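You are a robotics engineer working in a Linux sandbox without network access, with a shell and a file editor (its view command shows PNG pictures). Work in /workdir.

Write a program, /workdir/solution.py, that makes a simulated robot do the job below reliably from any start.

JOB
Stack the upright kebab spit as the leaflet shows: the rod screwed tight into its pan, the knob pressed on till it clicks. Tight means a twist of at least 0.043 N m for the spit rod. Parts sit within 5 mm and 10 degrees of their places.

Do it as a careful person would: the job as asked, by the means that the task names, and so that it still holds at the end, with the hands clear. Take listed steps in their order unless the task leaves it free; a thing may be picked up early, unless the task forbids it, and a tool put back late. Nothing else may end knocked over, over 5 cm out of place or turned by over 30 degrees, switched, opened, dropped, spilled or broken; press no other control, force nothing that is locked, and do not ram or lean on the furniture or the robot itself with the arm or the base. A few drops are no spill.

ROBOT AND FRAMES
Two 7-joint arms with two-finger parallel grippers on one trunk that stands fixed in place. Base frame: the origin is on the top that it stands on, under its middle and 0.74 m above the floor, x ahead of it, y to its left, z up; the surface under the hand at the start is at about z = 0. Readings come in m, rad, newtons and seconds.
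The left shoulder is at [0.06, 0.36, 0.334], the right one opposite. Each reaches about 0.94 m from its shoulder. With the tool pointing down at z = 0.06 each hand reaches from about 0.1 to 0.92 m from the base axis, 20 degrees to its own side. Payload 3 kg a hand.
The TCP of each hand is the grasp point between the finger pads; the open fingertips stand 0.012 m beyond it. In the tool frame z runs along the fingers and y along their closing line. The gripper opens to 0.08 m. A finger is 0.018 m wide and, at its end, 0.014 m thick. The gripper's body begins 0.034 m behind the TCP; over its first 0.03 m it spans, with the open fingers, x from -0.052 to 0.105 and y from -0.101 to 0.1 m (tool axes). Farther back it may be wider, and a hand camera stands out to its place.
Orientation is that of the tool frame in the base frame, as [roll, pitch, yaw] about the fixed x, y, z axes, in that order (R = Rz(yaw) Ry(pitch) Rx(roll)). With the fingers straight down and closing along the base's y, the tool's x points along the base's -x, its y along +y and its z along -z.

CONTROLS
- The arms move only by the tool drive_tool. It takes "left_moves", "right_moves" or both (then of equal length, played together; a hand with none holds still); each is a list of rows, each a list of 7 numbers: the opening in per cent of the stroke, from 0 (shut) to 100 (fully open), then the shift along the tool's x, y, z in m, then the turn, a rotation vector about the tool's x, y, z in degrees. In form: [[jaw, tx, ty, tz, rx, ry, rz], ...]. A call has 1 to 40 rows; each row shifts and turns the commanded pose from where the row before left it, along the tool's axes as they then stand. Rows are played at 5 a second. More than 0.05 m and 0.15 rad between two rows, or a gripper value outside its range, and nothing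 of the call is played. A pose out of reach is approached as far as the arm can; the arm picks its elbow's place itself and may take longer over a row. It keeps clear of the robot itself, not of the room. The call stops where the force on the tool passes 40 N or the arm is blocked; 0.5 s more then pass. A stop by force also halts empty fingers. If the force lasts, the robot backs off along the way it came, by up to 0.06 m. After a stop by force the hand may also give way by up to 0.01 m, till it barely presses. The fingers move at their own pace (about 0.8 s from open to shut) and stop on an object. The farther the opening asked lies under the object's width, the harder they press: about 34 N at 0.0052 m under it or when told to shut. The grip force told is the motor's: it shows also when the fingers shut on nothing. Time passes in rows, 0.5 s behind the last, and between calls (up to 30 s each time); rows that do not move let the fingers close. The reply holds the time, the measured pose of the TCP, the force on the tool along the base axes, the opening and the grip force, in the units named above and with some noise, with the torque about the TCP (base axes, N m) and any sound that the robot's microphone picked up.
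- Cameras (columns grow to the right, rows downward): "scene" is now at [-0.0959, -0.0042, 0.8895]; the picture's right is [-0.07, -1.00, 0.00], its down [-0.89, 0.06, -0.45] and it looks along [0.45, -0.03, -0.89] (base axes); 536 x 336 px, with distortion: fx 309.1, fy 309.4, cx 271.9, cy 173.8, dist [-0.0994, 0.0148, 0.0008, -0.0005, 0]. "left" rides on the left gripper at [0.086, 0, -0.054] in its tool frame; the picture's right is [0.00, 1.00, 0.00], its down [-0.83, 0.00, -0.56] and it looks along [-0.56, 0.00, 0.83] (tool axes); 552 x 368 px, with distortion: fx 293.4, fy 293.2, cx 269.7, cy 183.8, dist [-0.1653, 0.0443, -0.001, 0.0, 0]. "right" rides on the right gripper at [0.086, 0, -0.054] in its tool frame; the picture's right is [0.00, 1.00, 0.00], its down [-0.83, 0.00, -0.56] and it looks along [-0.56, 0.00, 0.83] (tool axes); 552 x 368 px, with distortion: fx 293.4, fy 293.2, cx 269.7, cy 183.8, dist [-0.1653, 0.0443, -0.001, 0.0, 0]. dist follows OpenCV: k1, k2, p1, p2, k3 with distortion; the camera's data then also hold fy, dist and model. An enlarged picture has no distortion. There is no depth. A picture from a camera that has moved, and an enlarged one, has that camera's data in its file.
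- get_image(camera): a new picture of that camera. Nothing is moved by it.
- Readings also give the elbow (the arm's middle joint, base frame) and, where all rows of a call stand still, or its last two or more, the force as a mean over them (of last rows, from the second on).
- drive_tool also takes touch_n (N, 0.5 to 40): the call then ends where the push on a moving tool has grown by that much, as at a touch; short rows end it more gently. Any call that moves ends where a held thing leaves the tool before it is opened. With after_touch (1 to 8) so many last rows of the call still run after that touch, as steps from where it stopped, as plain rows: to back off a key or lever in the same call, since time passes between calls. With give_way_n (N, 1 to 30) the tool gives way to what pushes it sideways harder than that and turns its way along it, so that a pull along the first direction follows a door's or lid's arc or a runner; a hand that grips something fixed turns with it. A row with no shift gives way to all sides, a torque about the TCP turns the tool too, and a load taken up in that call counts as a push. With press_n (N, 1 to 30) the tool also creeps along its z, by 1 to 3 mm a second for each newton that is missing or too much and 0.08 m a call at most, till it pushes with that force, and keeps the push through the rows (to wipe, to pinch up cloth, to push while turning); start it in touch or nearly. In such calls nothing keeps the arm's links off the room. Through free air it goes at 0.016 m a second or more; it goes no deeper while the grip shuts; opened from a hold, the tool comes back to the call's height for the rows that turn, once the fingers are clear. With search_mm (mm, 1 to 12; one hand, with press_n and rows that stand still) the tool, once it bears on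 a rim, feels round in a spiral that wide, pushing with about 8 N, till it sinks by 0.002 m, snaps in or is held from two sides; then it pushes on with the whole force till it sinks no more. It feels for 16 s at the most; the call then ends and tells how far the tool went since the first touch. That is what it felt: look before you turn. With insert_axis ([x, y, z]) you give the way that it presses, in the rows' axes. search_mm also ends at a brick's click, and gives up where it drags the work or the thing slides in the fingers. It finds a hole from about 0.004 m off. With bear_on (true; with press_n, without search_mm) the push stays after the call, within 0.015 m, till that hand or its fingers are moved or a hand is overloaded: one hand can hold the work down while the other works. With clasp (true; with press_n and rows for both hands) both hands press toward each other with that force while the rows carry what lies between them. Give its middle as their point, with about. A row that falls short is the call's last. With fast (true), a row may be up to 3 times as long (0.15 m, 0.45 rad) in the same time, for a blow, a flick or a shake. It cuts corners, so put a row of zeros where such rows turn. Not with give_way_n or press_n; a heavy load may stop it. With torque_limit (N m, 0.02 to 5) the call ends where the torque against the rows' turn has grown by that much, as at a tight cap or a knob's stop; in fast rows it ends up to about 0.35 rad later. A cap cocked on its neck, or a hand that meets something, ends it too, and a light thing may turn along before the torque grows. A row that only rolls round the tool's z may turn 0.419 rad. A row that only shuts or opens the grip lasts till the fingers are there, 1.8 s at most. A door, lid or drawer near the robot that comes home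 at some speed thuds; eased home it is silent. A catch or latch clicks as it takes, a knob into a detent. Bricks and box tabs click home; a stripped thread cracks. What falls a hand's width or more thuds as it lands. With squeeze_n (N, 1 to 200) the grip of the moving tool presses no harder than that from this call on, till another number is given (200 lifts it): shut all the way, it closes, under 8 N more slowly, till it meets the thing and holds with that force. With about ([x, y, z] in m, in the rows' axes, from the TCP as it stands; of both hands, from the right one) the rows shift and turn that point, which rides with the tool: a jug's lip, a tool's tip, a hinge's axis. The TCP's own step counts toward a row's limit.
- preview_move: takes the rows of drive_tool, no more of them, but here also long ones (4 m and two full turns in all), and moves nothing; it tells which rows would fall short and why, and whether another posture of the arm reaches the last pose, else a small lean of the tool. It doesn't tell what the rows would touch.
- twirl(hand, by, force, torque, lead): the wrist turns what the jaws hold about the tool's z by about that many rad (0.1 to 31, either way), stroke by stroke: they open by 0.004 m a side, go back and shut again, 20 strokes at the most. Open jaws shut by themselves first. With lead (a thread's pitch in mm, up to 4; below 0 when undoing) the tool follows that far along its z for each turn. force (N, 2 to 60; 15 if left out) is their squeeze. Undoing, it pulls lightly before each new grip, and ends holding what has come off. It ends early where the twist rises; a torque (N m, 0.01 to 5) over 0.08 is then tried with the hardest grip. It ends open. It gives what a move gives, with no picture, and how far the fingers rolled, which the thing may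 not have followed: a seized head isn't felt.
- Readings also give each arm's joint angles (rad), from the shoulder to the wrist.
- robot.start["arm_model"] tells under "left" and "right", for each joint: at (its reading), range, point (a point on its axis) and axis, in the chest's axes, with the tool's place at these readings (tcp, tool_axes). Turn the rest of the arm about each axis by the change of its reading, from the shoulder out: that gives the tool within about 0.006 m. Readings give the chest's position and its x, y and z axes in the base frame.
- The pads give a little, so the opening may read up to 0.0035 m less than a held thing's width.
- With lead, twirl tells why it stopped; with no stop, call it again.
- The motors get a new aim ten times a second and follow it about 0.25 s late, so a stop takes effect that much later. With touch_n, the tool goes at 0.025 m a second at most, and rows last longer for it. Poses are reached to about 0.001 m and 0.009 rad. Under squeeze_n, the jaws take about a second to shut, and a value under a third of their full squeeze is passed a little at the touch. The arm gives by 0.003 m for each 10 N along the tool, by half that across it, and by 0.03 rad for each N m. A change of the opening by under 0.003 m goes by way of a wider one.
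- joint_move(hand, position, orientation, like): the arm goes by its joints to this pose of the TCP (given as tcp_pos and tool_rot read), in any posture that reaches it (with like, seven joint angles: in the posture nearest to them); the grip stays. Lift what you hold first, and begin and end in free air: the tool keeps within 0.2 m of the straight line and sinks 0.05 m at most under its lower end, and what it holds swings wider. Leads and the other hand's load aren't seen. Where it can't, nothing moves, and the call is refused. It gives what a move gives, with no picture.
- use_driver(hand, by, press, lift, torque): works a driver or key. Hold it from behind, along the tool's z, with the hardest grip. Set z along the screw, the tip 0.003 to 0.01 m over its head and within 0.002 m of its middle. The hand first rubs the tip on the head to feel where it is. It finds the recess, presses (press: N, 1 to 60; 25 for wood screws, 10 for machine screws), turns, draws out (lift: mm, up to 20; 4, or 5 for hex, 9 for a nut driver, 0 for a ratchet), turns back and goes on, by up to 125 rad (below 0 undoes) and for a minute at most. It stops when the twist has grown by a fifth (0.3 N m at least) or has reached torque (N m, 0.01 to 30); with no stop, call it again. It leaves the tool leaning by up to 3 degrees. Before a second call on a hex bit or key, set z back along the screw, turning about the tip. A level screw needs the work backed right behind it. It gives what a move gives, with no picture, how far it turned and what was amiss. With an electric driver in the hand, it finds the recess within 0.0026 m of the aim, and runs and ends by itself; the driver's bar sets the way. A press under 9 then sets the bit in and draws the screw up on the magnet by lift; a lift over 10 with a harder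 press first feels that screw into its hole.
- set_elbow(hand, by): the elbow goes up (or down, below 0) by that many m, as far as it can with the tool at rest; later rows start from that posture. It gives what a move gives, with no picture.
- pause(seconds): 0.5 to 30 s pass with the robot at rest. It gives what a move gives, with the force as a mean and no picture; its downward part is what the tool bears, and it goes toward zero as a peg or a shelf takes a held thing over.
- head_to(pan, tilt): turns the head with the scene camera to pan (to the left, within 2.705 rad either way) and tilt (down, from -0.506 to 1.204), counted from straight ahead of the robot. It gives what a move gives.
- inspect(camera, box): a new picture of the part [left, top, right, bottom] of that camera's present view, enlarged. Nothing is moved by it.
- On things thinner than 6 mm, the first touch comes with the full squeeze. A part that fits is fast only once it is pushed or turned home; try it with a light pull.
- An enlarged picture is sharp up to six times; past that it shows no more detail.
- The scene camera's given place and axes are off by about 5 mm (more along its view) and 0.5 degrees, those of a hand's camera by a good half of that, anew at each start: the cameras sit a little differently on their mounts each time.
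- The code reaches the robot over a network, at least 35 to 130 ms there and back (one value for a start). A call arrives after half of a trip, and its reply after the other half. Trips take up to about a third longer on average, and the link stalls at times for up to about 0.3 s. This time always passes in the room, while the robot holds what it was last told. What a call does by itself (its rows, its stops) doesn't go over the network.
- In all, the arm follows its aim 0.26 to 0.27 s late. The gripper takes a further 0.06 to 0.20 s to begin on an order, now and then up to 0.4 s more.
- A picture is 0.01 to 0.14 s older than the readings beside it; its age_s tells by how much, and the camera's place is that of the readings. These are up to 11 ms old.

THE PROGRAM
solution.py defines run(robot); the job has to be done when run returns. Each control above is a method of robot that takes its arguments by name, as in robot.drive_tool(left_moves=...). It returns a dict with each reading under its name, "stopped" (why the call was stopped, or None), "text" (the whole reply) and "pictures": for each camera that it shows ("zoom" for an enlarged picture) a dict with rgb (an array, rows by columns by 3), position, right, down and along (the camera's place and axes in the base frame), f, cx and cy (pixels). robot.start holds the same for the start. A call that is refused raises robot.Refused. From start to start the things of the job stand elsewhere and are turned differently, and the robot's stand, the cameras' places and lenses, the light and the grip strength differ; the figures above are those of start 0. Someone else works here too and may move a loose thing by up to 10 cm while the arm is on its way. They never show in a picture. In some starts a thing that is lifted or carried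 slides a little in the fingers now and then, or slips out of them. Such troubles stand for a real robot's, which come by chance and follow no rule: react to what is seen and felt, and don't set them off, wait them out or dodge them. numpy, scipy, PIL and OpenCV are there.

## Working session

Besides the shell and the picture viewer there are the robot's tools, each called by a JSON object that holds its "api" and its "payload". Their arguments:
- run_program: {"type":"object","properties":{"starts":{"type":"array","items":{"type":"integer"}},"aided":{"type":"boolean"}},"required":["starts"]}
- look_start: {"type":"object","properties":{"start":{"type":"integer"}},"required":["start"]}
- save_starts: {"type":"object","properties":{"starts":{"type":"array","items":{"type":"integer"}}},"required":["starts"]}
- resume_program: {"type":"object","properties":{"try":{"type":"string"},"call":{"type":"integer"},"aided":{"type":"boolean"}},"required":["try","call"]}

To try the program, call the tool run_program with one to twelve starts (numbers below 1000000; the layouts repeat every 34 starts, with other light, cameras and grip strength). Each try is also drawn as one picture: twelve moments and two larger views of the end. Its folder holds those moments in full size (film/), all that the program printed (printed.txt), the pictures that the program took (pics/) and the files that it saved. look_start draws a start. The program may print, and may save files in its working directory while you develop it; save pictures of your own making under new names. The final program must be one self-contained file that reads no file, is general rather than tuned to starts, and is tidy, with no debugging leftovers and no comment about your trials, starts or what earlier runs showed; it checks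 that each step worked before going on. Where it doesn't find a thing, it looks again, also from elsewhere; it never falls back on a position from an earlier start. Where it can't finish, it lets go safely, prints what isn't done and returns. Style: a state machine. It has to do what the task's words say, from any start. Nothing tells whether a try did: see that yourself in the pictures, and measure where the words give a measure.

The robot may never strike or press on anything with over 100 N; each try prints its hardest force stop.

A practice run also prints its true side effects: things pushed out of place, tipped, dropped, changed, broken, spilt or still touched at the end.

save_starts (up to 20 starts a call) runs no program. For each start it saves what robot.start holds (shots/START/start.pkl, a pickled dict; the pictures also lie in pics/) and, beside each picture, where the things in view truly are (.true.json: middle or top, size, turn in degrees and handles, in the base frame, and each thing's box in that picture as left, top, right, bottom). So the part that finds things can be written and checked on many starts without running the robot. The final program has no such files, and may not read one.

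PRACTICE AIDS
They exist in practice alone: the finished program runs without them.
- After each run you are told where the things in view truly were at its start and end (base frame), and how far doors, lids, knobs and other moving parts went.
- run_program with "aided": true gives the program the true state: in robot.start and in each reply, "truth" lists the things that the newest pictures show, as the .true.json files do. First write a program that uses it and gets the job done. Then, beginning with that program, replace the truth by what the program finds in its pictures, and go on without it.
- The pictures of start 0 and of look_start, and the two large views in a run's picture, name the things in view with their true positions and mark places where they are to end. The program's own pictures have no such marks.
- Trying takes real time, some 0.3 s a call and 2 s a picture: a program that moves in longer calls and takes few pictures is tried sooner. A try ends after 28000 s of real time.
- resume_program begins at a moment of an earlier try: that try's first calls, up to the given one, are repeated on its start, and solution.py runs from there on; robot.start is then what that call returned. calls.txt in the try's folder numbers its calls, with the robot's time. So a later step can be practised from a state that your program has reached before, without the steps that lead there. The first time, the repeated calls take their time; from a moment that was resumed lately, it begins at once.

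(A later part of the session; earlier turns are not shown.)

```bash
cd /workdir && sed -n 420,610p src/f_job.py
```

```text
            views.append(self.measure_pan())
        for reaches in (WIDE, NARROW):
            pan, support = fit(views, self.pan, FLAT, reaches, mount_spread=[0.003] * 3 + [0.005] * 3)
        if support.min() < 0.45:
            raise Retry("the pictures of the pan do not agree")
        self.pan, self.arm.mount_error, self.arm.calibrated = pan, views[0].mount_error, True
        return self.choose

    def examine(self):
        """Looks at the part from two sides, to be sure of its kind and to find its pose."""
        distance = 0.22 if self.kind == "rod" else 0.18
        self.face(self.part.centre, distance)
        self.views = [self.arm.look(self.part.centre, 0.1)]
        area = self.part.centre[:2] + np.array([[-0.16], [0.16]])
        seen = [thing for _, thing in find_things(self.views, self.hides, LOOSE_KINDS, area)]
        self.things = [next((s for s in seen if s.kind == thing.kind and s.distance(thing) < 0.04), thing)
                       if thing is not self.part else thing for thing in self.things]
        same = [s for s in seen if s.kind == {"rod": "holder"}.get(self.kind, self.kind) and s.distance(self.part) < 0.045]
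        if not same:
            self.rejected.append(self.part)
            raise Retry("it is not where it seemed to be")
        self.replace_part(Part.standing("rod", same[0].centre, ROD_FOOT_IN_HOLDER) if self.kind == "rod" else same[0])
        self.face(self.part.centre, distance, self.views)
        self.measure_part(0.08 if self.kind == "rod" else 0.06)
        return self.grasp

    def grasp(self):
        arm, plan = self.best_grasp(self.part, loyalty=4)
        if plan is None:
            self.rejected.append(self.part)
            raise Retry("neither hand can take it")
        if arm is not self.arm:
            self.take_over(arm)
            self.views = self.views[-1:]
        self.hover(plan)
        self.measure_part(0.08 if self.kind == "rod" else 0.045)
        self.close_on(plan, self.part)
        self.last_grasp = plan
        self.replace_part(None)
        self.rise()
        return self.carry

    def carry(self):
        """Brings the held thing over the pan, and measures both."""
        plan = self.plan_delivery(self.arm, self.held)
        if plan is None:
            raise Retry("there is no way to bring it over the pan")
        self.travel(self.arm, plan[1])
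        if not self.arm.holds(self.held):
            raise Retry("it slipped from the fingers")
        self.way_out = self.arm.pose[0]
        self.measure_pan()
        self.measure_held()
        return {"rod": self.seat_rod, "knob": self.press_knob}.get(self.kind, self.thread_slice)

    def seat_rod(self):
        """Feels for the hub's top beside the hole, sights the thread again and sets it into the hole."""
        beside = (0, 0.012)
        if not (self.lower_to(HUB_TOP + 0.008, beside, touch_n=3)
                or self.lower_to(HUB_TOP - 0.012, beside, step=0.002, touch_n=3)):
            raise Retry("it does not meet the pan's hub")
        self.held.centre += self.held.axis * (HUB_TOP - self.foot_height)
        self.arm.shift(UP * 0.004)
        self.measure_held(0.012)
        pan, (support,) = fit([self.arm.look(self.pan.at(HUB_TOP), 0.03)], self.pan, FLAT, NARROW, sorts=("line", "hole"))
        if support < 0.35:
            raise Retry("the pan's hole is not where it was")
        self.pan = pan
        self.feel_in([HUB_TOP + 0.003, ROD_FOOT_LOOSE - 0.004], HUB_TOP - 0.003)
        self.way_out = self.arm.pose[0] + UP * HOVER
        self.let_go()
        return self.screw_rod

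    def screw_rod(self):
        """Takes the rod again from straight above and turns it in till it is tight."""
        try:
            self.grip_on_spit(Part.standing("rod", self.pan.centre, ROD_FOOT_LOOSE))
        except Retry:
            self.released = self.arm.jaw > 0
            raise
        arm, rod, self.held = self.arm, self.held, None
        for _ in range(8):
            reply = self.link.call("twirl", hand=arm.name, by=12, force=15, torque=SNUG_TORQUE, lead=1.0)
            self.turned += float(reply["fingers rolled"])
            position, rotation = arm.pose
            arm.open(PLAY)
            arm.move(np.append(self.pan.centre[:2], max(position[2], 0.116)), swing(rotation[:, 2], -UP) @ rotation)
            if "twist" in (reply["stopped"] or ""):
                break
        arm.shut(200)
        tight = "torque grew" in (arm.drive([[0, 0, 0, 0, 0, 4]] * 6, torque_limit=TIGHT_TORQUE)["stopped"] or "")
        arm.open(2 * rod.radius + PLAY)
        hub = self.pan.at(HUB_TOP)
        bared = find_thread(arm.look(hub, 0.03), hub, 0.005) is not None
        if tight and bared and self.turned < 2 * np.pi * (THREAD_TURNS - 1):
            self.link.call("twirl", hand=arm.name, by=-2 * np.pi, force=30)
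            self.turned -= 2 * np.pi
            raise Retry("its thread binds before it is home")
        if not tight:
            raise Retry("it does not come tight")
        self.rise()
        return self.next_step()

    def thread_slice(self):
        """Lowers the slice over the spit's tip and shoulder as far as the hand can go, and lets it slide down."""
        aside = self.feel_in([SPIT_TOP + 0.005, SPIT_SHOULDER + 0.006, SPIT_SHOULDER - 0.008], SPIT_SHOULDER - 0.004)
        self.lower_to(self.delivery_heights(self.held)[0], aside, step=0.004, touch_n=6)
        before = self.pan
        self.measure_pan()
        if self.pan.distance(before) > 0.005:
            raise Retry("the pan has been moved")
        self.pan = before
        self.let_go()
        return self.verify

    def press_knob(self):
        """Sets the knob on the spit's tip and presses till it clicks."""
        self.link.sounds.clear()
        aside = np.zeros(2)
        if self.foot_height > SPIT_TOP - 0.005:
            aside = self.feel_in([SPIT_TOP + 0.005, KNOB_FOOT_HOME + 0.008], KNOB_FOOT_HOME + 0.011)
        for force in (7, 12):
            pressed = self.lower_to(KNOB_FOOT_HOME - 0.008, aside, step=0.002, touch_n=force)
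            self.clicked = "snap" in self.link.sounds
            if self.clicked:
                break
        else:
            if not pressed or self.foot_height > KNOB_FOOT_HOME + 0.0015:
                raise Retry("it does not click")
            self.clicked = True
        self.let_go()
        return self.verify

    def verify(self):
        """Looks whether this step's thing sits in its place on the spit."""
        home = KNOB_FOOT_HOME if self.kind == "knob" else self.stack_top
        self.face(self.pan.at(0.09), 0.22)
        self.measure_pan()
        view = self.arm.look(self.pan.at((home + SPIT_TOP + 0.015) / 2), 0.07)
        part = fit_on_spit(view, self.kind, self.pan, home)
        if part is None:
            self.released = False
            raise Retry("it is not on the spit")
        if part.at(0)[2] < home + 0.006 and (self.kind != "knob" or self.clicked):
            return self.next_step()
        self.grip_on_spit(part)
        self.released = False
        raise Retry("it sits too high", self.press_knob if self.kind == "knob" else self.thread_slice)

    def recover(self):
        """Gets the hand clear, keeping what it holds, and starts again from a look over the table."""
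        if self.held and not self.arm.holds(self.held):
            self.held, self.released = None, True
        if not self.held and self.arm.jaw == 0:
            self.arm.open(2 * SHAPES[self.kind][0] + PLAY)
        if self.way_out is not None and self.arm.pose[0][2] < self.way_out[2] - 0.01:
            self.rise()
        self.way_out = None
        return self.survey

    def finish(self):
        self.clear_hands()
        print("The spit is stacked.")

    def give_up(self):
        self.clear_hands()
        print("Not done:", ", ".join(STEPS[self.step:]))

    def clear_hands(self):
        """Puts a held thing back where it came from and sends the arms to rest, as far as that works."""
        with contextlib.suppress(Retry):
            self.recover()
            if self.held:
                self.travel(self.arm, self.last_grasp.above)
                self.way_out = self.arm.pose[0]
                self.arm.move(self.last_grasp.position, step=0.002, touch_n=3)
                self.let_go()
            self.park()


def run(robot):
    Job(robot).run()
```

```bash
cd /workdir && cat src/d_see.py src/d_shape.py
```

```text
# ---------------------------------------------------------------- finding things

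CELL = 0.002
WORK_AREA = np.array([[0.0, -0.54], [0.7, 0.64]])
LEAFLET_WIDTH = 0.42


def tile_boxes(view):
    """Boxes of a third of the picture's width that together cover the working area."""
    corners = view.project(np.array([[x, y, 0.0] for x in (0.0, 0.3, 0.68) for y in (-0.5, 0.0, 0.58)]))
    low, high = np.maximum(corners.min(0), 0), np.minimum(corners.max(0), view.size)
    size = view.size // 3
    starts = [np.linspace(a, b - s, math.ceil((b - a - 6) / (s - 6))).astype(int) for a, b, s in zip(low, high, size)]
    return [[int(u), int(v), int(u + size[0]), int(v + size[1])] for u in starts[0] for v in starts[1]]


class Map:
    """A level piece of the room as some views show it, seen from above."""

    def __init__(self, views, low, high, height, hides=None):
        xs, ys = (np.arange(a, b, CELL) for a, b in zip(low, high))
        self.points = np.stack(np.meshgrid(xs, ys, [height], indexing="ij"), -1)[:, :, 0]
        self.view = views[0]
        colours, count = 0, 0
        for view in views:
            pixels = view.project(self.points)
            colours, count = colours + view.sample(pixels) * view.inside(pixels)[..., None], count + view.inside(pixels)
        self.colours = colours / np.maximum(count, 1)[..., None]
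        self.seen = count > 0
        if hides:
            self.seen &= ~hides(self.view.position, self.points)

    def paint(self, kind):
        return (self.view.paint(kind, self.colours) * self.seen).astype(np.float32)

    def share(self, kind, inner, outer):
        """For each place, how much of a ring round it has that kind's colour."""
        reach = math.ceil(outer / CELL)
        ring = within(CELL * np.hypot(*np.mgrid[-reach:reach + 1, -reach:reach + 1]), inner, outer, CELL)
        return cv2.filter2D(self.paint(kind), -1, ring / ring.sum(), borderType=cv2.BORDER_CONSTANT)

    def blobs(self, kind, least=0.4):
        """(score, x, y) of the places where that kind's colour fills a disc of its size and no more, the best first."""
        radius = SHAPES[kind][0]
        score = self.share(kind, 0.007 if kind in SLICES else -1, radius - 0.001)
        score -= 2 * self.share(kind, radius + 0.01, radius + 0.022)
        if f"{kind} skin" in PAINTS:
            score *= 0.4 + 0.8 * np.minimum(self.share(f"{kind} skin", radius - 0.006, radius + 0.008) / 0.08, 1)
        found = []
        while score.max() > least:
            best = np.unravel_index(score.argmax(), score.shape)
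            found.append((float(score[best]), *self.points[best][:2]))
            score[np.linalg.norm(self.points - self.points[best], axis=-1) < 1.6 * radius] = 0
        return found


def read_room(view):
    """The walls, where the table's colour ends, and the leaflet, a band of paper with table before and beside it."""
    plan = Map([view], (0.2, -0.6), (0.9, 0.9), 0.0)
    xs, ys = plan.points[:, 0, 0], plan.points[0, :, 1]
    table = cv2.blur(plan.paint("table"), (3, 3))
    side_wall = ys[np.flatnonzero(table.mean(0) > 0.2)[-1]]
    back_wall = xs[np.flatnonzero(table.mean(1) > 0.1)[-1]]
    ahead, aside = CELL * np.mgrid[-25:26, -125:126]
    sheet = (ahead >= 0) & (np.abs(aside) < LEAFLET_WIDTH / 2)
    before = (ahead < 0) & (ahead > -0.015) & (np.abs(aside) < LEAFLET_WIDTH / 2)
    beside = (ahead >= 0) & (ahead < 0.02) & (np.abs(aside) > LEAFLET_WIDTH / 2) & (np.abs(aside) < 0.23)
    pattern = 2 * sheet / sheet.sum() - before / before.sum() - beside / beside.sum()
    score = cv2.filter2D(plan.paint("paper") - table, -1, pattern)
    score[(xs < 0.4) | (xs > back_wall - 0.12)] = -9
    front, middle, _ = plan.points[np.unravel_index(score.argmax(), score.shape)]
    return Room(side_wall - 0.008, back_wall - 0.008, front - 0.008,
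                (middle - LEAFLET_WIDTH / 2 - 0.008, middle + LEAFLET_WIDTH / 2 + 0.008))


def find_things(views, hides, kinds, area=WORK_AREA):
    """The things of those kinds that the views show, the clearest first, each with its score."""
    plan = Map(views, *area, 0.014, hides)
    things = []
    for score, x, y, kind in sorted(((*blob, kind) for kind in kinds for blob in plan.blobs(kind)), reverse=True):
        part = Part.standing(kind, (x, y), BOARD_TOP / 2 * (kind in SLICES))
        if all(part.distance(other) > 0.7 * (part.radius + other.radius) for _, other in things):
            things.append((score, part))
    return things


# ---------------------------------------------------------------- fitting outlines

# Each thing's edges: its silhouette, and circles that are a hole's rim or some other line.
# Each is the hull of a few rings (height, radius).
OUTLINES = {
    "pan": {"silhouette": [(0.018, 0.088)], "line": [(0.02, 0.024)], "hole": [(0.0189, 0.0033)]},
    "holder": {"silhouette": [(0.0, 0.0424), (0.04, 0.0424)], "line": [(0.04, 0.0424)]},
    "knob": {"silhouette": [(0.0, 0.0126), (0.01, 0.0134), (0.0267, 0.0118), (0.03, 0.0052)], "line": [(0.0267, 0.0115)]},
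    "rod": {"line": [(0.012, 0.004), (0.12, 0.004)]},
    "patty": {"silhouette": [(0.0, 0.024), (0.005, 0.028), (0.013, 0.028), (0.018, 0.024)], "hole": [(0.0174, 0.0054)]},
}
for _kind, _face in {"onion": 0.0262, "tomato": 0.026, "zucchini": 0.0224, "lemon": 0.0238}.items():
    _radius, _height = SHAPES[_kind]
    OUTLINES[_kind] = {"silhouette": [(_height * (1 + s) / 2, _radius + (_face - _radius) * s * s) for s in np.linspace(-1, 1, 5)],
                       "line": [(_height, _face)], "hole": [(_height - 0.0009, 0.0051)]}
CONTRAST = np.array([[1 / 3, 2, 0], [1 / 3, -2, 2], [1 / 3, 0, -2]])
EDGE_NOISE = 0.0004
FLAT = [0.01, 0.01, 0, 0, 0, 0]
THREAD_MIDDLE, THREAD_RADIUS = 0.0055, 0.003
WIDE, NARROW = (0.006, 0.004, 0.003, 0.002, 0.001), (0.003, 0.002, 0.001, 0.001)


def hull_edge(view, part, rings, count):
    """Points round the hull of some rings as the view sees it, in the part's axes, and their normals in the picture."""
    angles = np.radians(np.arange(45, 405, 90 if part.kind == "holder" else 5))
    points = np.array([(r * math.cos(a), r * math.sin(a), h) for h, r in rings for a in angles])
    pixels = view.project(part.place(points))
    hull = cv2.convexHull(pixels.astype(np.float32), returnPoints=False)[:, 0]
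    hull = np.append(hull, hull[0])
    way = np.append(0, np.cumsum(np.linalg.norm(np.diff(pixels[hull], axis=0), axis=1)))
    stops = np.linspace(0, way[-1], count, endpoint=False)
    points = np.stack([np.interp(stops, way, c) for c in points[hull].T], -1)
    along = unit(np.diff(pixels[hull], axis=0))[np.searchsorted(way, stops, "right") - 1]
    return points, along[:, ::-1] * [1, -1]


class Edge:
    """One of a part's edges, as found near to where a view should show it."""

    def __init__(self, view, part, reach, sort):
        hole = sort == "hole"
        self.view, self.scale = view, abs(view.metres_per_pixel(part.centre))
        self.points, self.normals = hull_edge(view, part, OUTLINES[part.kind][sort], 24 if hole else 72)
        pixels = view.project(part.place(self.points))
        window = max(2, round(0.0015 / self.scale))
        span = math.ceil(2 * reach / self.scale) + 2 * window
        steps = np.arange(-span, span + 1)
        lines = pixels[:, None] + steps[:, None] * self.normals[:, None]
        sideways = self.normals[:, None, ::-1] * [1, -1]
        colours = np.mean([view.sample(lines + k * sideways) for k in (-1.5, 0, 1.5)], 0)
        slopes = gaussian_filter1d(colours @ CONTRAST, 1.0, 1, order=1) / (colours.mean((1, 2))[:, None, None] + 10)
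        slope = np.maximum(slopes[..., 0], 0) if hole else np.linalg.norm(slopes, axis=-1)
        strength = np.sqrt(slope)
        if sort == "silhouette":
            paint = np.max([view.paint(kind, colours) for kind in (part.kind, f"{part.kind} skin") if kind in PAINTS or kind == "pan"], 0)
            paint = uniform_filter1d(paint, 2 * window + 1, 1)
            strength *= np.clip(0.2 + np.roll(paint, window + 1, 1) - np.roll(paint, -window - 1, 1), 0.1, 1)
        peaks = (slope > np.roll(slope, 1, 1)) & (slope >= np.roll(slope, -1, 1)) & (np.abs(steps) <= span - 2 * window)
        score = strength * peaks * view.inside(lines) * np.exp(-0.5 * (steps * self.scale / reach) ** 2)
        rows, best = np.arange(len(pixels)), np.clip(score.argmax(1), 1, 2 * span - 1)
        before, at, after = (slope[rows, best + k] for k in (-1, 0, 1))
        fine = 0.5 * (before - after) / np.minimum(before + after - 2 * at, -1e-9)
        self.found = pixels + (steps[best] + np.clip(fine, -1, 1))[:, None] * self.normals
        self.visible = view.inside(pixels)
        self.strength = strength[rows, best] * (score[rows, best] > 0) * self.visible
        self.weights = np.minimum(self.strength / 0.12, 1)

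    def misses(self, part):
        """How far the part's edge lies outside of what was found, in metres."""
        return ((self.view.project(part.place(self.points)) - self.found) * self.normals).sum(1) * self.scale

    def residuals(self, part, noise):
        misses = self.misses(part) / noise
        return np.sign(misses) * np.sqrt(np.log1p(misses ** 2) * self.weights * 12 / len(misses))

    def support(self, part):
        """How well the picture bears the edge out, from 0 to 1."""
        near = np.exp(-0.5 * (self.misses(part) / (0.0009 if part.kind == "patty" else 0.0006)) ** 2)
        return float((np.tanh(self.strength / 0.2) * near).sum() / max(self.visible.sum(), len(near) / 2))


def fit(views, guess, spread, reaches=WIDE, axes=np.eye(3), sorts=None, mount_spread=None):
    """Fits a part's outline to the views. The spread tells how far it may be from the guess, along and about the axes.

    With a mount spread the error of the camera's mount is fitted too. Returns the part and each view's support.
    """
    sorts = [sort for sort in OUTLINES[guess.kind] if not sorts or sort in sorts]
    spread = np.append(spread, mount_spread or np.zeros(6))
    free = np.flatnonzero(spread)
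    values = np.zeros(12)

    def unpack(x):
        values[free] = x * spread[free]
        if mount_spread:
            for view in views:
                view.mount(values[6:].copy())
        return guess.moved((values[:6].reshape(2, 3) @ axes.T).ravel())

    def residuals(x):
        part = unpack(x)
        return np.concatenate([x] + [edge.residuals(part, max(reach / 3, EDGE_NOISE)) for edge in edges])

    x = np.zeros(len(free))
    for reach in reaches:
        part = unpack(x)
        edges = [Edge(view, part, reach, sort) for sort in (sorts if reach <= NARROW[0] else sorts[:1]) for view in views]
        x = least_squares(residuals, x, max_nfev=12, ftol=1e-4).x
    part = unpack(x)
    return part, np.reshape([edge.support(part) for edge in edges], (-1, len(views))).mean(0)


def fit_pan(view, guess, sorts):
    """The pan, if the view shows it within a few centimetres of the guess."""
    best = (0.4, None)
    for x, y in itertools.product((0, -0.02, 0.02), repeat=2):
        start = guess.moved(np.array([x, y, 0, 0, 0, 0]))
        pan, (support,) = fit([view], start, [0.01, 0.01, 0.004, 0, 0, 0], sorts=sorts)
        best = max(best, (support, pan), key=lambda f: f[0])
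        if support > 0.6:
            break
    return best[1] and fit([view], Part.standing("pan", best[1].centre), FLAT, NARROW, sorts=sorts)[0]


def fit_loose(views, guess):
    """Fits a thing that lies somewhere near the guess. A small tilt is taken for noise."""
    if guess.kind == "holder":
        guesses = [guess.moved(np.append(np.zeros(5), yaw)) for yaw in (0, np.pi / 6, -np.pi / 6)]
        return max((fit(views, g, [0.01, 0.01, 0, 0, 0, 0.3]) for g in guesses), key=lambda f: f[1].sum())
    part, support = fit(views, guess, [0.01, 0.01, 0.006, 0.15, 0.15, 0])
    if angle_between(part.axis, UP) < math.radians(15 if part.kind == "knob" else 4.5):
        upright = Part(part.kind, part.centre, np.eye(3))
        return fit(views, upright, [0.002, 0.002, 0.004, 0, 0, 0], NARROW)
    return part, support


def fit_held(view, grasped):
    """The thing between the fingers: as it was grasped, unless it has clearly slid or tipped. None if it does not show."""
    axes = view.tool[1]
    part, (support,) = fit([view], grasped, [0.002, 0.001, 0.002, 0.08, 0.08, 0], NARROW, axes)
    best = (support + 0.05, part)
    for slide, sink, tip in itertools.product((-0.007, 0, 0.007), (-0.005, 0, 0.005), (-0.3, 0, 0.3)):
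        guess = grasped.moved(np.append(axes @ [slide, 0, sink], axes[:, 1] * tip))
        part, (support,) = fit([view], guess, [0.004, 0.002, 0.004, 0.15, 0.2, 0], axes=axes)
        best = max(best, (support - 3 * np.linalg.norm(part.centre - grasped.centre), part), key=lambda f: f[0])
    return best[1] if best[0] > 0.4 else None


def fit_on_spit(view, kind, pan, lowest):
    """The thing that the view shows on the spit with its foot at that height or above, or None."""
    angles = np.radians(np.arange(0, 360, 10))
    face = np.array([[(r * math.cos(a), r * math.sin(a), SHAPES[kind][1]) for a in angles] for r in (0.012, 0.016, 0.02)])
    best = (0.52, None)
    for foot in np.arange(lowest, SPIT_TOP + 0.004, 0.007):
        guess = Part.standing(kind, pan.centre, foot)
        tilt = 0.05 if foot == lowest else 0.15
        part, (support,) = fit([view], guess, [0.001, 0.001, 0.003, tilt, tilt, 0], NARROW, sorts=("silhouette", "line"))
        if kind == "tomato":
            support *= 1 - view.paint("patty", view.sample(view.project(part.place(face)))).mean()
        best = max(best, (support - 0.08 * (foot > lowest), part), key=lambda f: f[0])
    return best[1]


def find_thread(view, foot, reach):
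    """The middle of the rod's bright thread, seen against the dark pan within reach of its foot, or None."""
    across = np.arange(-reach - 0.012, reach + 0.012, 0.0002)
    offsets = np.stack(np.meshgrid(across, across), -1)
    points = foot + offsets @ view.axes[:2]
    grey = view.sample(view.project(points)).mean(-1)
    ground = cv2.morphologyEx(grey, cv2.MORPH_OPEN, np.ones((45, 45), np.uint8))
    shaft = np.roll(cv2.dilate(grey, np.ones((3, 3), np.uint8)), -35, 0)
    shine = (grey - np.maximum(np.maximum(ground, shaft), np.median(grey))) / (np.median(grey) + 20)
    blob = cv2.blur(np.clip(shine, 0, 0.8), (15, 25)) * (np.linalg.norm(offsets, axis=-1) < reach)
    if blob.max() < 0.15:
        return None
    near = np.linalg.norm(offsets - offsets[np.unravel_index(blob.argmax(), blob.shape)], axis=-1) < 0.005
    return np.average(points[near], 0, np.clip(shine[near] - 0.2, 1e-6, 0.3))


def fit_held_rod(view, rod, reach):
    """Swings a held rod about the fingers till its thread lies where the view shows it. None if it shows none."""
    pivot = rod.at(float((view.tool[0] - rod.at(0)) @ rod.axis))
    thread = find_thread(view, rod.at(0), reach)
    if thread is None:
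        return None
    ray = unit(thread - view.position)
    for _ in range(3):
        seen_at = rod.at(THREAD_MIDDLE - THREAD_RADIUS / math.tan(max(angle_between(ray, -rod.axis), 0.3)))
        hit = view.position + ray * ((seen_at - view.position) @ rod.axis) / (ray @ rod.axis)
        spin = swing(seen_at - pivot, hit - pivot)
        rod = Part("rod", pivot + spin @ (rod.centre - pivot), spin @ rod.frame)
    return rod
```

```bash
cd /workdir && cat src/c_plan.py; cat dev_log.py; cat brief.py
```

```text
# ---------------------------------------------------------------- arms and room

UPPER_ARM = np.array([0.0825, 0.0, 0.316])
FOREARM = np.array([-0.0825, 0.0, 0.384])
WRIST_TO_TCP = np.array([-0.088, 0.0, 0.207])
REST = np.array([0.0, -0.55, 0.0, 1.5, 0.0, 1.3, 0.0])
STROKE = 0.08
FINGERTIP = 0.012
PALM = 0.034
COLUMN = 0.103

# Balls (x, y, z, radius) that cover each link, from the foot to the hand, in the link's own frame.
LINK_BALLS = [
    [(-0.09, 0, -0.28, 0.085), (-0.01, 0, -0.27, 0.08)],
    [(0, -0.074, 0, 0.056), (0, -0.03, 0, 0.058), (0, -0.03, -0.065, 0.058), (0, 0, -0.12, 0.058),
     (0, 0, -0.18, 0.058)],
    [(0, 0.03, 0, 0.058), (0, 0.074, 0, 0.056), (0, 0.03, 0.065, 0.058), (0, 0, 0.12, 0.058), (0, 0, 0.17, 0.058)],
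    [(0, 0, 0.215, 0.058), (0.02, 0.015, 0.26, 0.058), (0.0825, 0.06, 0.316, 0.054), (0.0825, 0.02, 0.316, 0.056)],
    [(0, -0.02, 0, 0.056), (0, -0.06, 0, 0.054), (-0.06, -0.015, 0.055, 0.058), (-0.0825, 0, 0.1, 0.058),
     (-0.0825, 0, 0.159, 0.056)],
    [(0, 0.04, -0.18, 0.048), (0, 0.075, -0.125, 0.04), (0, 0.088, -0.065, 0.04), (0, 0.035, 0, 0.054),
     (0, 0.08, 0, 0.052)],
    [(0, -0.01, 0, 0.05), (-0.088, 0, -0.035, 0.048), (-0.088, 0, 0.015, 0.048), (-0.04, 0, -0.02, 0.05)],
    [(0, 0, -0.135, 0.047), (0.088, 0, -0.064, 0.025), (0.055, 0, -0.09, 0.022), (-0.032, 0, -0.064, 0.022)]
    + [(0, y, z, r) for y in (-0.078, -0.04, 0, 0.04, 0.078) for z, r in ((-0.058, 0.025), (-0.088, 0.031))],
]
FLANGE_BALLS = [(0, -0.06, -0.125, 0.03), (-0.06, 0, -0.125, 0.03)]
FINGER_BALLS = [(0, y, z, 0.014) for y in (-0.047, 0, 0.047) for z in (0, -0.022)]
MAST_BALLS = np.array([(0, 0, 0.02, 0.06), (0.05, 0, 0.11, 0.035), (-0.05, 0, 0.11, 0.04), (-0.12, 0, 0.9, 0.11)]
                      + [(-0.13 * s, 0, 0.09 + 0.72 * s, 0.04) for s in np.linspace(0, 1, 15)])


class Chain:
    """Kinematics of one arm. Every method takes arrays of postures."""

    def __init__(self, model, chest):
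        self.signs = np.where(np.arange(7) % 2, 1.0, np.sign(model["axis"][0][2]))
        self.shoulder = np.add(chest, model["point"][0])
        self.low, self.high = np.array(model["range"]).T

    def frames(self, q):
        q = np.asarray(q, float) * self.signs
        rots = [np.broadcast_to(np.eye(3), q.shape[:-1] + (3, 3))]
        for i, axis in enumerate("zyzyzyz"):
            rots.append(rots[-1] @ turn(axis, q[..., i]))
        elbow = self.shoulder + rots[3] @ UPPER_ARM
        wrist = elbow + rots[4] @ FOREARM
        shoulder = np.broadcast_to(self.shoulder, elbow.shape)
        return [shoulder] * 4 + [elbow, wrist, wrist, wrist + rots[6] @ WRIST_TO_TCP], rots

    def pose(self, q):
        origins, rots = self.frames(q)
        return origins[7], rots[7]

    def balls(self, q, extra=()):
        """Centres, radii and link numbers of the arm's balls; the extra ones ride on the tool as link 8."""
        origins, rots = self.frames(q)
        groups = [np.reshape(g, (-1, 4)) for g in LINK_BALLS + [FLANGE_BALLS + list(extra)]]
        centres = [o[..., None, :] + g[:, :3] @ transposed(r)
                   for o, r, g in zip(origins + origins[7:], rots + rots[7:], groups)]
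        links = np.repeat(np.arange(9), [len(g) for g in groups])
        return np.concatenate(centres, -2), np.concatenate(groups)[:, 3], links

    def solve(self, position, rotation, q7, branch):
        """Postures for tool poses, given the last joint and one of four branches; NaN where there is none."""
        q7 = q7 * self.signs[6]
        r6 = rotation @ turn("z", -q7)
        wrist = position - self.shoulder - r6 @ WRIST_TO_TCP
        a, b = np.linalg.norm(UPPER_ARM), np.linalg.norm(FOREARM)
        straight = math.atan2(UPPER_ARM[0], UPPER_ARM[2]) - math.atan2(FOREARM[0], FOREARM[2])
        with np.errstate(invalid="ignore"):
            q4 = straight + np.arccos(((wrist ** 2).sum(-1) - a * a - b * b) / (2 * a * b))
            v4 = -(turn("y", -q4) @ UPPER_ARM + FOREARM)
            v6 = -apply(transposed(r6), wrist)
            q5 = np.arcsin(-v6[..., 1] / v4[..., 0])
        q5 = np.where(branch % 2, np.sign(q5) * np.pi - q5, q5)
        q6 = np.arctan2(v4[..., 0] * np.cos(q5), v4[..., 2]) - np.arctan2(v6[..., 0], v6[..., 2])
        q6 = (q6 + 1.5) % (2 * np.pi) - 1.5
        r3 = r6 @ turn("y", -q6) @ turn("z", -q5) @ turn("y", -q4)
        sign = np.where(branch // 2, -1.0, 1.0)
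        q1 = np.arctan2(sign * r3[..., 1, 2], sign * r3[..., 0, 2])
        q2 = sign * np.arccos(np.clip(r3[..., 2, 2], -1, 1))
        q3 = np.arctan2(sign * r3[..., 2, 1], -sign * r3[..., 2, 0])
        return np.stack(np.broadcast_arrays(q1, q2, q3, q4, q5, q6, q7), -1) * self.signs

    def slack(self, q):
        """How far the joints are from their ends and the elbow from being stretched."""
        return np.nan_to_num(np.minimum(np.minimum(q - self.low, self.high - q).min(-1), (q[..., 3] - 0.6) / 2), nan=-1)

    def nearest(self, position, rotation, q):
        """The posture for a tool pose that lies nearest to q, or None."""
        options = self.solve(position, rotation, q[6] + np.linspace(-0.6, 0.6, 81)[:, None], np.arange(4)).reshape(-1, 7)
        options = options[self.slack(options) > 0.04]
        if not len(options):
            return None
        return options[np.argmin(np.linalg.norm(options - q, axis=1) + 0.02 / self.slack(options))]


def ball_gap(centres, radii, other_centres, other_radii):
    """The least distance between two sets of balls."""
    squares = ((centres ** 2).sum(-1)[..., None] + (other_centres ** 2).sum(-1)[..., None, :]
               - 2 * centres @ transposed(other_centres))
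    return (np.sqrt(np.maximum(squares, 0)) - radii[:, None] - other_radii).min((-1, -2))


class Room:
    """What the arms have to keep clear of. The defaults are the narrowest room, for use before the survey."""
    SILL = 0.03
    LEAFLET_DEPTH, LEAFLET_HEIGHT = 0.2, 0.27
    LEAFLET_FACE = unit(np.array([-0.265, 0.0, 0.14]))

    def __init__(self, side_wall=0.52, back_wall=0.7, leaflet_front=0.47, leaflet_sides=(-0.3, 0.4)):
        self.side_wall, self.back_wall = side_wall, back_wall
        self.leaflet_front, self.leaflet_sides = leaflet_front, leaflet_sides

    def to_leaflet(self, x, y, z):
        ahead = x - self.leaflet_front
        return np.max([ahead * self.LEAFLET_FACE[0] + z * self.LEAFLET_FACE[2], z - self.LEAFLET_HEIGHT,
                       self.leaflet_sides[0] - y, y - self.leaflet_sides[1], ahead - self.LEAFLET_DEPTH], 0)

    def hides(self, eye, points):
        """Which points lie in or behind the leaflet or a wall."""
        rays = points + np.linspace(0, 0.3, 7)[:, None, None, None] * unit(eye - points)
        return ((self.to_leaflet(*np.moveaxis(rays, -1, 0)).min(0) < 0.004)
                | (points[..., 0] > self.back_wall) | (points[..., 1] > self.side_wall))

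    def gap(self, centres, radii, links, posts):
        """The least distance from the arm's balls to the walls, the leaflet, the table and the posts on it."""
        x, y, z = np.moveaxis(centres, -1, 0)
        sill = self.SILL * np.clip((z + radii - 0.1) / 0.05, 0, 1) * np.clip((0.32 - z + radii) / 0.05, 0, 1)
        gaps = [self.side_wall - sill - y, self.back_wall - sill - x, self.to_leaflet(x, y, z),
                z - np.where(links >= 7, 0.014, 0.06)]
        for px, py, radius, top in posts:
            gaps.append(np.hypot(np.maximum(np.hypot(x - px, y - py) - radius, 0), np.maximum(z - top, 0)))
        return np.where(links >= 3, np.min(gaps, 0) - radii, np.inf).min(-1)


class Planner:
    """Chooses postures and paths for one arm among upright posts (x, y, radius, top) and the other arm's balls."""
    TIGHT, ROOMY = 0.006, 0.03

    def __init__(self, chain, room, posts, other_balls):
        self.chain, self.room, self.posts = chain, room, posts
        self.fixed = (np.concatenate([other_balls[0], MAST_BALLS[:, :3]]),
                      np.concatenate([other_balls[1], MAST_BALLS[:, 3]]))
        self.random = np.random.default_rng(0)

    def gap(self, centres, radii, links):
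        """The least distance from balls of this arm to the room, the mast, the other arm and both arms' columns."""
        moving = links >= 2
        gaps = [self.room.gap(centres, radii, links, self.posts),
                ball_gap(centres[..., moving, :], radii[moving], *self.fixed) - 0.012]
        for side, first_link in ((1, 5), (-1, 3)):
            offset = centres - self.chain.shoulder * [1, side, 1]
            to_column = np.hypot(np.hypot(offset[..., 0], offset[..., 1]), np.maximum(offset[..., 2] + 0.03, 0))
            gaps.append((to_column - radii - COLUMN)[..., (links >= first_link) & (links < 8)].min(-1))
        return np.min(gaps, 0)

    def clearance(self, q, extra=()):
        centres, radii, links = self.chain.balls(q, extra)
        gap = self.gap(centres, radii, links)
        for outer, inner in ((links >= 6, links <= 2), (links == 5, links <= 1), (links >= 7, np.isin(links, (3, 4)))):
            own = ball_gap(centres[..., outer, :], radii[outer], centres[..., inner, :], radii[inner])
            gap = np.minimum(gap, 2 * (own - 0.012))
        return gap

    def postures(self, positions, rotations, costs, near, extra=(), pull=0.25):
        """Yields (cost, pose number, posture) for the tool poses given, the best first, one posture for each pose."""
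        hand = np.array(LINK_BALLS[7] + FLANGE_BALLS + list(extra))
        links = np.where(np.arange(len(hand)) < len(LINK_BALLS[7]), 7, 8)
        room = self.gap(positions[:, None] + hand[:, :3] @ transposed(rotations), hand[:, 3], links)
        number = np.flatnonzero((room > self.TIGHT) & np.isfinite(costs))
        q7 = np.arange(self.chain.low[6] + 0.1, self.chain.high[6] - 0.1, 0.1)
        q = self.chain.solve(positions[number, None, None], rotations[number, None, None], q7[:, None], np.arange(4))
        number, q = np.repeat(number, 4 * len(q7)), q.reshape(-1, 7)
        usable = self.chain.slack(q) > 0.06
        q, number = q[usable], number[usable]
        cost = (costs[number] + 0.1 / self.chain.slack(q) + 0.35 * q[:, 4] ** 2 + 0.2 * q[:, 2] ** 2
                + pull * np.linalg.norm(q - near, axis=1))
        order = np.argsort(cost + 0.02 / np.minimum(room[number], 0.06))
        seen = set()
        for first in range(0, len(order), 1000):
            batch = order[first:first + 1000]
            gap = self.clearance(q[batch], extra)
            batch, gap = batch[gap > self.TIGHT], gap[gap > self.TIGHT]
            total = cost[batch] + 0.02 / np.minimum(gap, 0.06)
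            for i in np.argsort(total):
                if number[batch[i]] not in seen:
                    seen.add(number[batch[i]])
                    yield total[i], number[batch[i]], q[batch[i]]

    def follow(self, q, shift, extra=()):
        """The posture that a straight shift of the tool leads to from q, or None if the way is not clear."""
        position, rotation = self.chain.pose(q)
        steps = math.ceil(np.linalg.norm(shift) / 0.015)
        for i in range(1, steps + 1):
            after = self.chain.nearest(position + shift * i / steps, rotation, q)
            if after is None or np.abs(after - q).max() > 0.3 or self.clearance(after, extra) < self.TIGHT:
                return None
            q = after
        return q

    def path(self, start, goal, extra=()):
        """Postures that lead from start to goal in straight joint moves, or None. Grows a tree from either end."""
        ends = np.array([start, goal])
        end_gaps = self.clearance(ends, extra) - 0.004

        def advance(a, b):
            q = np.linspace(a, b, 2 + int(np.abs(b - a).max() / 0.04))
            needed = (end_gaps + 0.03 * np.linalg.norm(q[:, None] - ends, axis=-1)).min(-1)
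            blocked = np.flatnonzero(self.clearance(q, extra) < np.minimum(needed, self.ROOMY))
            return q[blocked[0] * 2 // 3] if len(blocked) else b

        def grow(tree, aim):
            route = min(tree, key=lambda r: np.abs(r[-1] - aim).sum())
            tree.append(route + [advance(route[-1], aim)])
            return tree[-1]

        if advance(start, goal) is goal:
            return self.in_legs([start, goal])
        trees, routes = ([[start]], [[goal]]), []
        for i in range(900):
            aim = self.random.dirichlet([1, 1, 0.5]) @ [start, goal, REST]
            aim = np.clip(aim + self.random.normal(0, 0.2 + i / 900, 7), self.chain.low + 0.1, self.chain.high - 0.1)
            aim[3] = max(aim[3], 0.8)
            one = grow(trees[i % 2], aim)
            other = grow(trees[1 - i % 2], one[-1])
            if other[-1] is one[-1]:
                route = (one + other[-2::-1])[::-1 if i % 2 else 1]
                short = [route.pop(0)]
                while route:
                    far = next(k for k in reversed(range(len(route))) if not k or advance(short[-1], route[k]) is route[k])
                    short.append(route[far])
                    route = route[far + 1:]
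                routes.append(short)
                if len(routes) >= 6:
                    break
        if not routes:
            return None
        return self.in_legs(min(routes, key=lambda r: (np.linalg.norm(np.diff(r, axis=0), axis=1) + 0.3).sum()))

    def in_legs(self, route):
        """Cuts a route into legs along which the tool stays near a straight line."""
        legs = []
        for a, b in zip(route, route[1:]):
            places = self.chain.pose(np.linspace(a, b, 9))[0]
            bow = np.linalg.norm(places - np.linspace(places[0], places[-1], 9), axis=1).max()
            sink = min(places[0, 2], places[-1, 2]) - places[:, 2].min()
            split = bow > 0.08 or sink > 0.02 or np.abs(b - a).max() > 2.0
            legs += self.in_legs([a, (a + b) / 2, b]) if split else [b]
        return legs


# ---- development harness (not part of the final program)
import pickle, sys, time
np.set_printoptions(precision=4, suppress=True, linewidth=190)
LOG = []; JOB = [None]; TRUTH = [[]]; STATE = ['']
NAMES = {'spit drip pan': 'pan', 'onion slice': 'onion', 'kefta patty': 'patty', 'tomato slice': 'tomato', 'zucchini slice': 'zucchini',
         'lemon slice': 'lemon', 'spit rod': 'rod', 'spit knob': 'knob', 'rod holder': 'holder'}
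_out = open('log.txt', 'w'); _print = print
def print(*a, **k):
    _print(*a, **k, file=_out, flush=True)
    if a and isinstance(a[0], str) and (a[0].startswith(('Not done', 'The spit')) or a[0].split(':')[0] in STEPS): _print(' '.join(map(str, a))[:110])
_call = Link.call
def _logged(self, control, **arguments):
    try: reply = _call(self, control, **arguments)
    except Retry as e:
        print('    REFUSED', STATE[0], e, arguments.get('position')); raise
    job = JOB[0]
    if 'truth' in reply: TRUTH[0] = reply['truth']
    if reply.get('pictures'):
        cam = arguments['camera']; pic = list(reply['pictures'].values())[0]
        arm = {a.name: a for a in job.arms}.get(cam)
        LOG.append(dict(state=STATE[0], kind=job.kind, step=job.step, cam=cam, control=control, pic={k: v for k, v in pic.items() if k != 'rgb'},
                        tool=arm and arm.pose, width=arm and float(arm.read('width')), truth=reply.get('truth'), mount=arm and arm.mount_error,
                        part=job.part and (job.part.centre, job.part.axis), held=job.held and (job.held.centre, job.held.axis), pan=job.pan and job.pan.centre))
    extra = [l for l in reply['text'].split('\n') if not l.startswith(('left_', 'right_', 'chest', 'head pan', 'clock', 'truth', 'stops so far', 'hardest press', 'stopped')) and 'joints allow' not in l and l.strip()]
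    if not reply.get('pictures') and (reply.get('stopped') or extra):
        a = job.arm
        print(f"    [{STATE[0]}] {control} t={reply['clock']} p={a.pose[0]} F={a.read('force')} w={a.read('width')}", f'foot={job.foot_height:.4f} {((job.held.out_of(*a.pose).at(0) - job.pan.centre)[:2] * 1000).round(1)}' if job.held else '', (reply.get('stopped') or '').split('; the commanded')[0].replace('the force on the tool changed by as much as was asked', 'TOUCH')[:140], [e[:140] for e in extra])
    return reply
Link.call = _logged
def _wrap(name):
    f = getattr(Job, name)
    def g(self, *a, **k):
        STATE[0] = name; t0 = time.process_time()
        try: return f(self, *a, **k)
        finally:
            if name in ('survey', 'search', 'calibrate', 'screw_rod', 'verify', 'recover', 'finish') or time.process_time() - t0 > 8: print(f"{self.link.readings['clock']:.0f}s {name} {self.kind} {self.arm.name} pics={len(LOG)} cpu={time.process_time() - t0:.1f}")
    setattr(Job, name, g)
for _n in 'withdraw survey search calibrate choose examine grasp carry seat_rod screw_rod thread_slice press_knob verify recover put_down finish give_up'.split():
    if hasattr(Job, _n): _wrap(_n)
def _true(kind, near):
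    c = [t for t in TRUTH[0] if NAMES.get(t['name']) == kind]
    if not c: return ''
    t = min(c, key=lambda t: np.linalg.norm(np.subtract(t['centre'], near)))
    return f"err {((near - t['centre']) * 1000).round(1)} tilt {t['tilt']}"
def _spy(name, show):
    f = globals()[name]
    def g(*a, **k):
        r = f(*a, **k); print('      ' + name, show(r, *a)); return r
    globals()[name] = g
_fit = fit; LAST = [None]
def fit(*a, **k):
    r = _fit(*a, **k); r[0].support = r[1].round(2); return r
def _tilt(p): return round(math.degrees(angle_between(p.axis, UP)), 1)
_spy('fit_loose', lambda r, v, g: f"{g.kind} {r[0].centre} tilt {_tilt(r[0])} s={r[1].round(2)} {_true(g.kind, r[0].centre)}")
_spy('fit_pan', lambda r, v, g, s: r and f"{STATE[0]} d={((r.centre - g.centre)[:2] * 1000).round(1)} s={r.support} {_true('pan', r.centre)}")
_spy('fit_held', lambda r, v, g: r and f"d={(v.tool[1].T @ (r.at(0) - g.at(0)) * 1000).round(1)} tip={np.degrees(v.tool[1].T @ (r.axis - g.axis))[:2].round(1)} s={r.support} {_true(g.kind, r.centre)}")
_spy('fit_held_rod', lambda r, v, g, reach: r and f"d={(v.tool[1].T @ (r.at(0) - g.at(0)) * 1000).round(1)} {_true(g.kind, r.centre)}")
_spy('fit_on_spit', lambda r, v, k, p, low: r and f"dz={(r.at(0)[2] - low) * 1000:.1f} s={r.support} {_true(k, r.centre)}")
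_hover = Job.hover
def _hover_logged(self, plan):
    print(f"  HOVER {plan.part.kind} {self.arm.name} lean={math.degrees(math.asin(plan.rotation[2, 0])):.0f} cost={plan.cost:.1f} z={plan.position[2] - plan.part.at(0)[2]:.4f}"); return _hover(self, plan)
Job.hover = _hover_logged
_note = Job.note
def _note_logged(self, found):
    print('  THINGS', ' '.join(f"{t.kind[:3]} {s:.2f} {t.centre[:2].round(2)}" for s, t in found if t.kind != 'knob' or s > .72)); return _note(self, found)
Job.note = _note_logged
_feel = Job.feel_in
def _feel_logged(self, *a):
    r = _feel(self, *a); print('  IN', self.kind, (r * 1000).round(1), f'foot {self.foot_height:.4f}', ((self.held.out_of(*self.arm.pose).at(0) - self.pan.centre)[:2] * 1000).round(1)); return r
Job.feel_in = _feel_logged
def run(robot):
    JOB[0] = Job(robot); TRUTH[0] = robot.start.get('truth', [])
    try: JOB[0].run()
    finally: pickle.dump(LOG, open('log.pkl', 'wb'))
"""brief.py RUNPREFIX : only the unusual lines of each log"""
import sys,glob,re
for d in sorted(glob.glob(f'/workdir/runs/{sys.argv[1]}*')):
    print('==',d.split('/')[-1]); hov=[]
    for l in open(d+'/log.txt'):
        l=l.rstrip(); nums=lambda k:[float(x) for x in re.search(k+r'=?\s?\[([^\]]*)\]',l).group(1).split()] if re.search(k+r'=?\s?\[([^\]]*)\]',l) else []
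        show=True
        if 'HOVER' in l: w=l.split(); hov.append(f"{w[1][:3]}:{w[2][0]}{w[3][5:]}"); show=float(w[4][5:])>6
        elif 'THINGS' in l or 'fingers rolled: 12.0' in l or re.match(r'\d+s ',l): show=bool(re.search(r's (search|finish|give_up)|cpu=\d\d',l))
        elif 'fit_pan calibrate' in l: show=False
        elif 'fit_' in l and 'None' not in l:
            s=nums(' s'); e=nums('err'); dd=nums(' d'); tip=nums('tip')
            show=(s and min(s)<.65) or (e and max(map(abs,e))>2.9) or (dd and max(map(abs,dd))>3) or (tip and max(map(abs,tip))>4) or bool(re.search(r'tilt [1-9]\d',l))
        elif l.startswith('  IN'): show='[0. 0.]' not in l
        elif 'twist at' in l or 'torque grew' in l or 'snap' in l or 'The spit is' in l: show=False
        elif '[seat_rod]' in l and 'TOUCH' in l: show=False
        elif 'REFUSED' in l: show=False; hov.append('R')
        if show: print('  ',re.sub(r'\s+',' ',l)[:210])
    print('  ',' '.join(hov))
```

```bash
cd /workdir && cat ex11.py; ls runs | tail -12; for d in $(ls -d runs/02[5-9]* runs/03* 2>/dev/null); do echo $d; head -c 2500 $d/printed.txt; done
```

```text
import numpy as np
def run(robot):
    def show(tag, r):
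        print(tag, r.get('left_tcp_pos'), r.get('left_force'), r.get('left_wrist_torque'), (r.get('stopped') or '')[:16], r.get('heard') or '', *([(t['centre'], t['tilt'], t['foot_top_z']) for t in r.get('truth', []) if 'knob' in t['name'] or 'pan' in t['name']] if tag == 'pic' else []))
        return r
    D = lambda rows, **k: robot.drive_tool(left_moves=rows, **k)
    still = [[0] * 7] * 3
    r = robot.start
    def grip(z):
        D([[55, 0, 0, 0, 0, 0, 0]]); D([[55, 0, 0, (z - 0.1495) / 8, 0, 0, 0]] * 8)
        show('grip', D([[0, 0, 0, 0, 0, 0, 0]], squeeze_n=200))
    def press():
        show('open', D([[55, 0, 0, 0, 0, 0, 0]])); D([[55, 0, 0, -0.01, 0, 0, 0]] * 3); show('pic', robot.get_image(camera='left'))
        D([[0] * 7])
        for f in (3, 7): r = show(f'press {f}', D([[0, 0, 0, 0.002, 0, 0, 0]] * 10, touch_n=f))
        r = D([[0, 0, 0, -0.01, 0, 0, 0]] * 2); show('pic', robot.get_image(camera='left')); return r['left_tcp_pos'][2]
    grip(r['left_tcp_pos'][2])
    for i in range(6):
        r = show('pull', D([[0, 0, 0, -0.0008, 0, 0, 0]] + still))
        if r.get('heard'): break
    else: D([[0, 0, 0, 0.0008, 0, 0, 0]] * 6)
    grip(press())
    for i in range(5):
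        r = show('side', D([[0, 0, 0.0006, 0, 0, 0, 0]] + still))
        if r.get('heard'): break
    else:
        D([[0, 0, -0.0006, 0, 0, 0, 0]] * 5)
    grip(press())
    for i in range(4):
        r = show('tip', D([[0, 0, 0, 0, 1, 0, 0]] + still))
        if r.get('heard'): break
    else: D([[0, 0, 0, 0, -1, 0, 0]] * 4)
    press()
021_start52
021_start53
022_start34
023_start34
024_start35
024_start36
024_start37
024_start38
024_start39
024_start40
025_start39
026_start39
runs/025_start39
start [0.2988, -0.012, 0.2063] [0.3, -0.9, 0.5] 0.0424  [] None [([0.298, -0.01, 0.145], 0, [0.13, 0.16])]
shut [0.2988, -0.012, 0.2062] [0.2, 0.4, 0.4] 0.0003  [] None [([0.298, -0.01, 0.145], 0, [0.13, 0.16])]
near [0.299, -0.012, 0.1804] [0.7, 0.4, 1.2] 0.0003  [] None [([0.298, -0.01, 0.145], 0, [0.13, 0.16])]
press 3 [0.299, -0.0121, 0.1721] [0.4, 0.8, 1.6] 0.0003 stopped in row 6 (left hand): the force on the tool changed by as much as was asked; the commanded pose now lies on the row's line, as far along as the tool got [] None [([0.298, -0.01, 0.145], 0, [0.13, 0.16])]
press 6 [0.299, -0.0124, 0.172] [0.1, 0.2, 0.9] 0.0003 stopped in row 3 (left hand): the force on the tool changed by as much as was asked; the commanded pose now lies on the row's line, as far along as the tool got [] None [([0.298, -0.01, 0.145], 0, [0.13, 0.16])]
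press 10 [0.2991, -0.0126, 0.1719] [1.1, -0.9, 0.1] 0.0003 stopped in row 3 (left hand): the force on the tool changed by as much as was asked; the commanded pose now lies on the row's line, as far along as the tool got [] None [([0.298, -0.01, 0.145], 0, [0.13, 0.16])]
up [0.2986, -0.0122, 0.1918] [0.2, 0.0, -0.5] 0.0003  [] None [([0.298, -0.01, 0.145], 0, [0.13, 0.16])]
Traceback (most recent call last):
  File "solution.py", line 14, in run
    r = show('up', D([[0, 0, 0, -0.01, 0, 0, 0]] * 2)); show('pic', robot.get_image(camera='left'))
                                                        ~~~~^^^^^^^^^^^^^^^^^^^^^^^^^^^^^^^^^^^^^^^
  File "solution.py", line 5, in show
    print(tag, r['left_tcp_pos'], r['left_force'], r['left_width'], (r['stopped'] or '')[:260], [l for l in r['text'].split('\n') if 'heard' in l], r.get('heard'), [(t['centre'], t['tilt'], t['foot_top_z']) for t in r.get('truth', []) if 'knob' in t['name']])
               ~^^^^^^^^^^^^^^^^
KeyError: 'left_tcp_pos'
runs/026_start39
grip [0.2992, -0.0119, 0.1495] [1.9, 3.1, 1.0] [-0.01, 0.0, 0.0]  
pull [0.2991, -0.0119, 0.1495] [4.1, 3.2, -0.1] [0.01, 0.03, -0.01]  
pull [0.2988, -0.0119, 0.1495] [3.6, 1.8, -2.6] [-0.01, -0.06, -0.01]  
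pull [0.299, -0.0125, 0.1523] [0.6, 3.0, -0.2] [0.04, 0.03, -0.02]  pop
open [0.299, -0.0125, 0.1523] [0.0, -0.4, 0.1] [0.0, 0.02, -0.01]  
pic None None None   ([0.298, -0.011, 0.01], 0, [0.0, 0.02]) ([0.298, -0.011, 0.146], 0, [0.131, 0.161])
press 3 [0.2993, -0.0123, 0.1723] [0.6, -0.1, 0.1] [0.02, -0.02, 0.01] stopped in row 7 snap
press 7 [0.2993, -0.0125, 0.1723] [0.0, 0.0, 1.4] [-0.01, 0.0, 0.04] stopped in row 3 
pic None None None   ([0.298, -0.011, 0.01], 0, [0.0, 0.02]) ([0.298, -0.011, 0.145], 0, [0.13, 0.16])
grip [0.2985, -0.0114, 0.1493] [0.8, -1.1, 0.6] [-0.04, -0.06, 0.02]  
side [0.2985, -0.0114, 0.1493] [0.0, 0.0, 1.1] [0.01, 0.05, 0.04]  
side [0.2987, -0.0115, 0.1493] [-2.3, 0.3, 0.3] [0.02, 0.04, 0.01]  
side [0.2987, -0.0113, 0.1493] [-2.7, -2.7, -0.5] [-0.03, 0.06, -0.01]  
side [0.2988, -0.0114, 0.1493] [-5.7, -2.8, -0.1] [-0.04, 0.08, -0.03]  
side [0.2988, -0.0113, 0.1493] [-5.9, -3.5, -0.2] [0.0, 0.05, -0.04]  
open [0.2988, -0.0122, 0.1496] [-0.4, 0.4, -1.0] [-0.02, -0.02, 0.0]  
pic None None None   ([0.298, -0.011, 0.01], 0, [0.0, 0.02]) ([0.298, -0.011, 0.145], 0, [0.13, 0.16])
press 3 [0.298, -0.0123, 0.1721] [0.3, 0.0, 0.7] [-0.01, 0.0, 0.02] stopped in row 6 
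press 7 [0.2981, -0.0125, 0.1721] [0.2, 0.1, 0.5] [-0.01, 0.02, -0.03] stopped in row 2 
pic None None None   ([0.298, -0.011, 0.01], 0, [0.0, 0.02]) ([0.298, -0.011, 0.145], 0, [0.13, 0.16])
grip [0.2988, -0.0117, 0.1497] [0.5, 0.8, -0.2] [0.03, 0.02, 0.0]  
tip [0.299, -0.0114, 0.1497] [1.3, 0.5, 0.1] [0.1, -0.12, -0.01]  
tip [0.2993, -0.0113, 0.1496] [0.1, 3.1, -0.3] [0.45, -0.2, -0.02]  
tip [0.2994, -0.0113, 0.1495] [-1.6, 2.6, 0.0] [0.55, -0.25, -0.01]  
tip [0.2995, -0.0112, 0.1493] [-0.8, 2.6, -0.4] [0.49, -0.24, 0.06]  
open [0.2992, -0.0119, 0.1495] [-0.8, 0.2, 0.8] [0.01, 0.02, 0.03]  
pic None None None   ([0.298, -0.011, 0.01], 0, [0.0, 0.02]) ([0.298, -0.011, 0.145], 0, [0.13, 0.16])
press 3 [0.2995, -0.0124, 0.1721] [0.1, 0.4, 1.1] [0.02, -0.04, 0.01] stopped in row 6 
press 7 [0.2992, -0.0124, 0.1721] [-0.3, -0.7, 0.2] [0.02, 0.0, 0.02] stopped in row 3 
pic None None None   ([0.298, -0.011, 0.01], 0, [0.0, 0.02]) ([0.298, -0.011, 0.145], 0, [0.13, 0.16])
```

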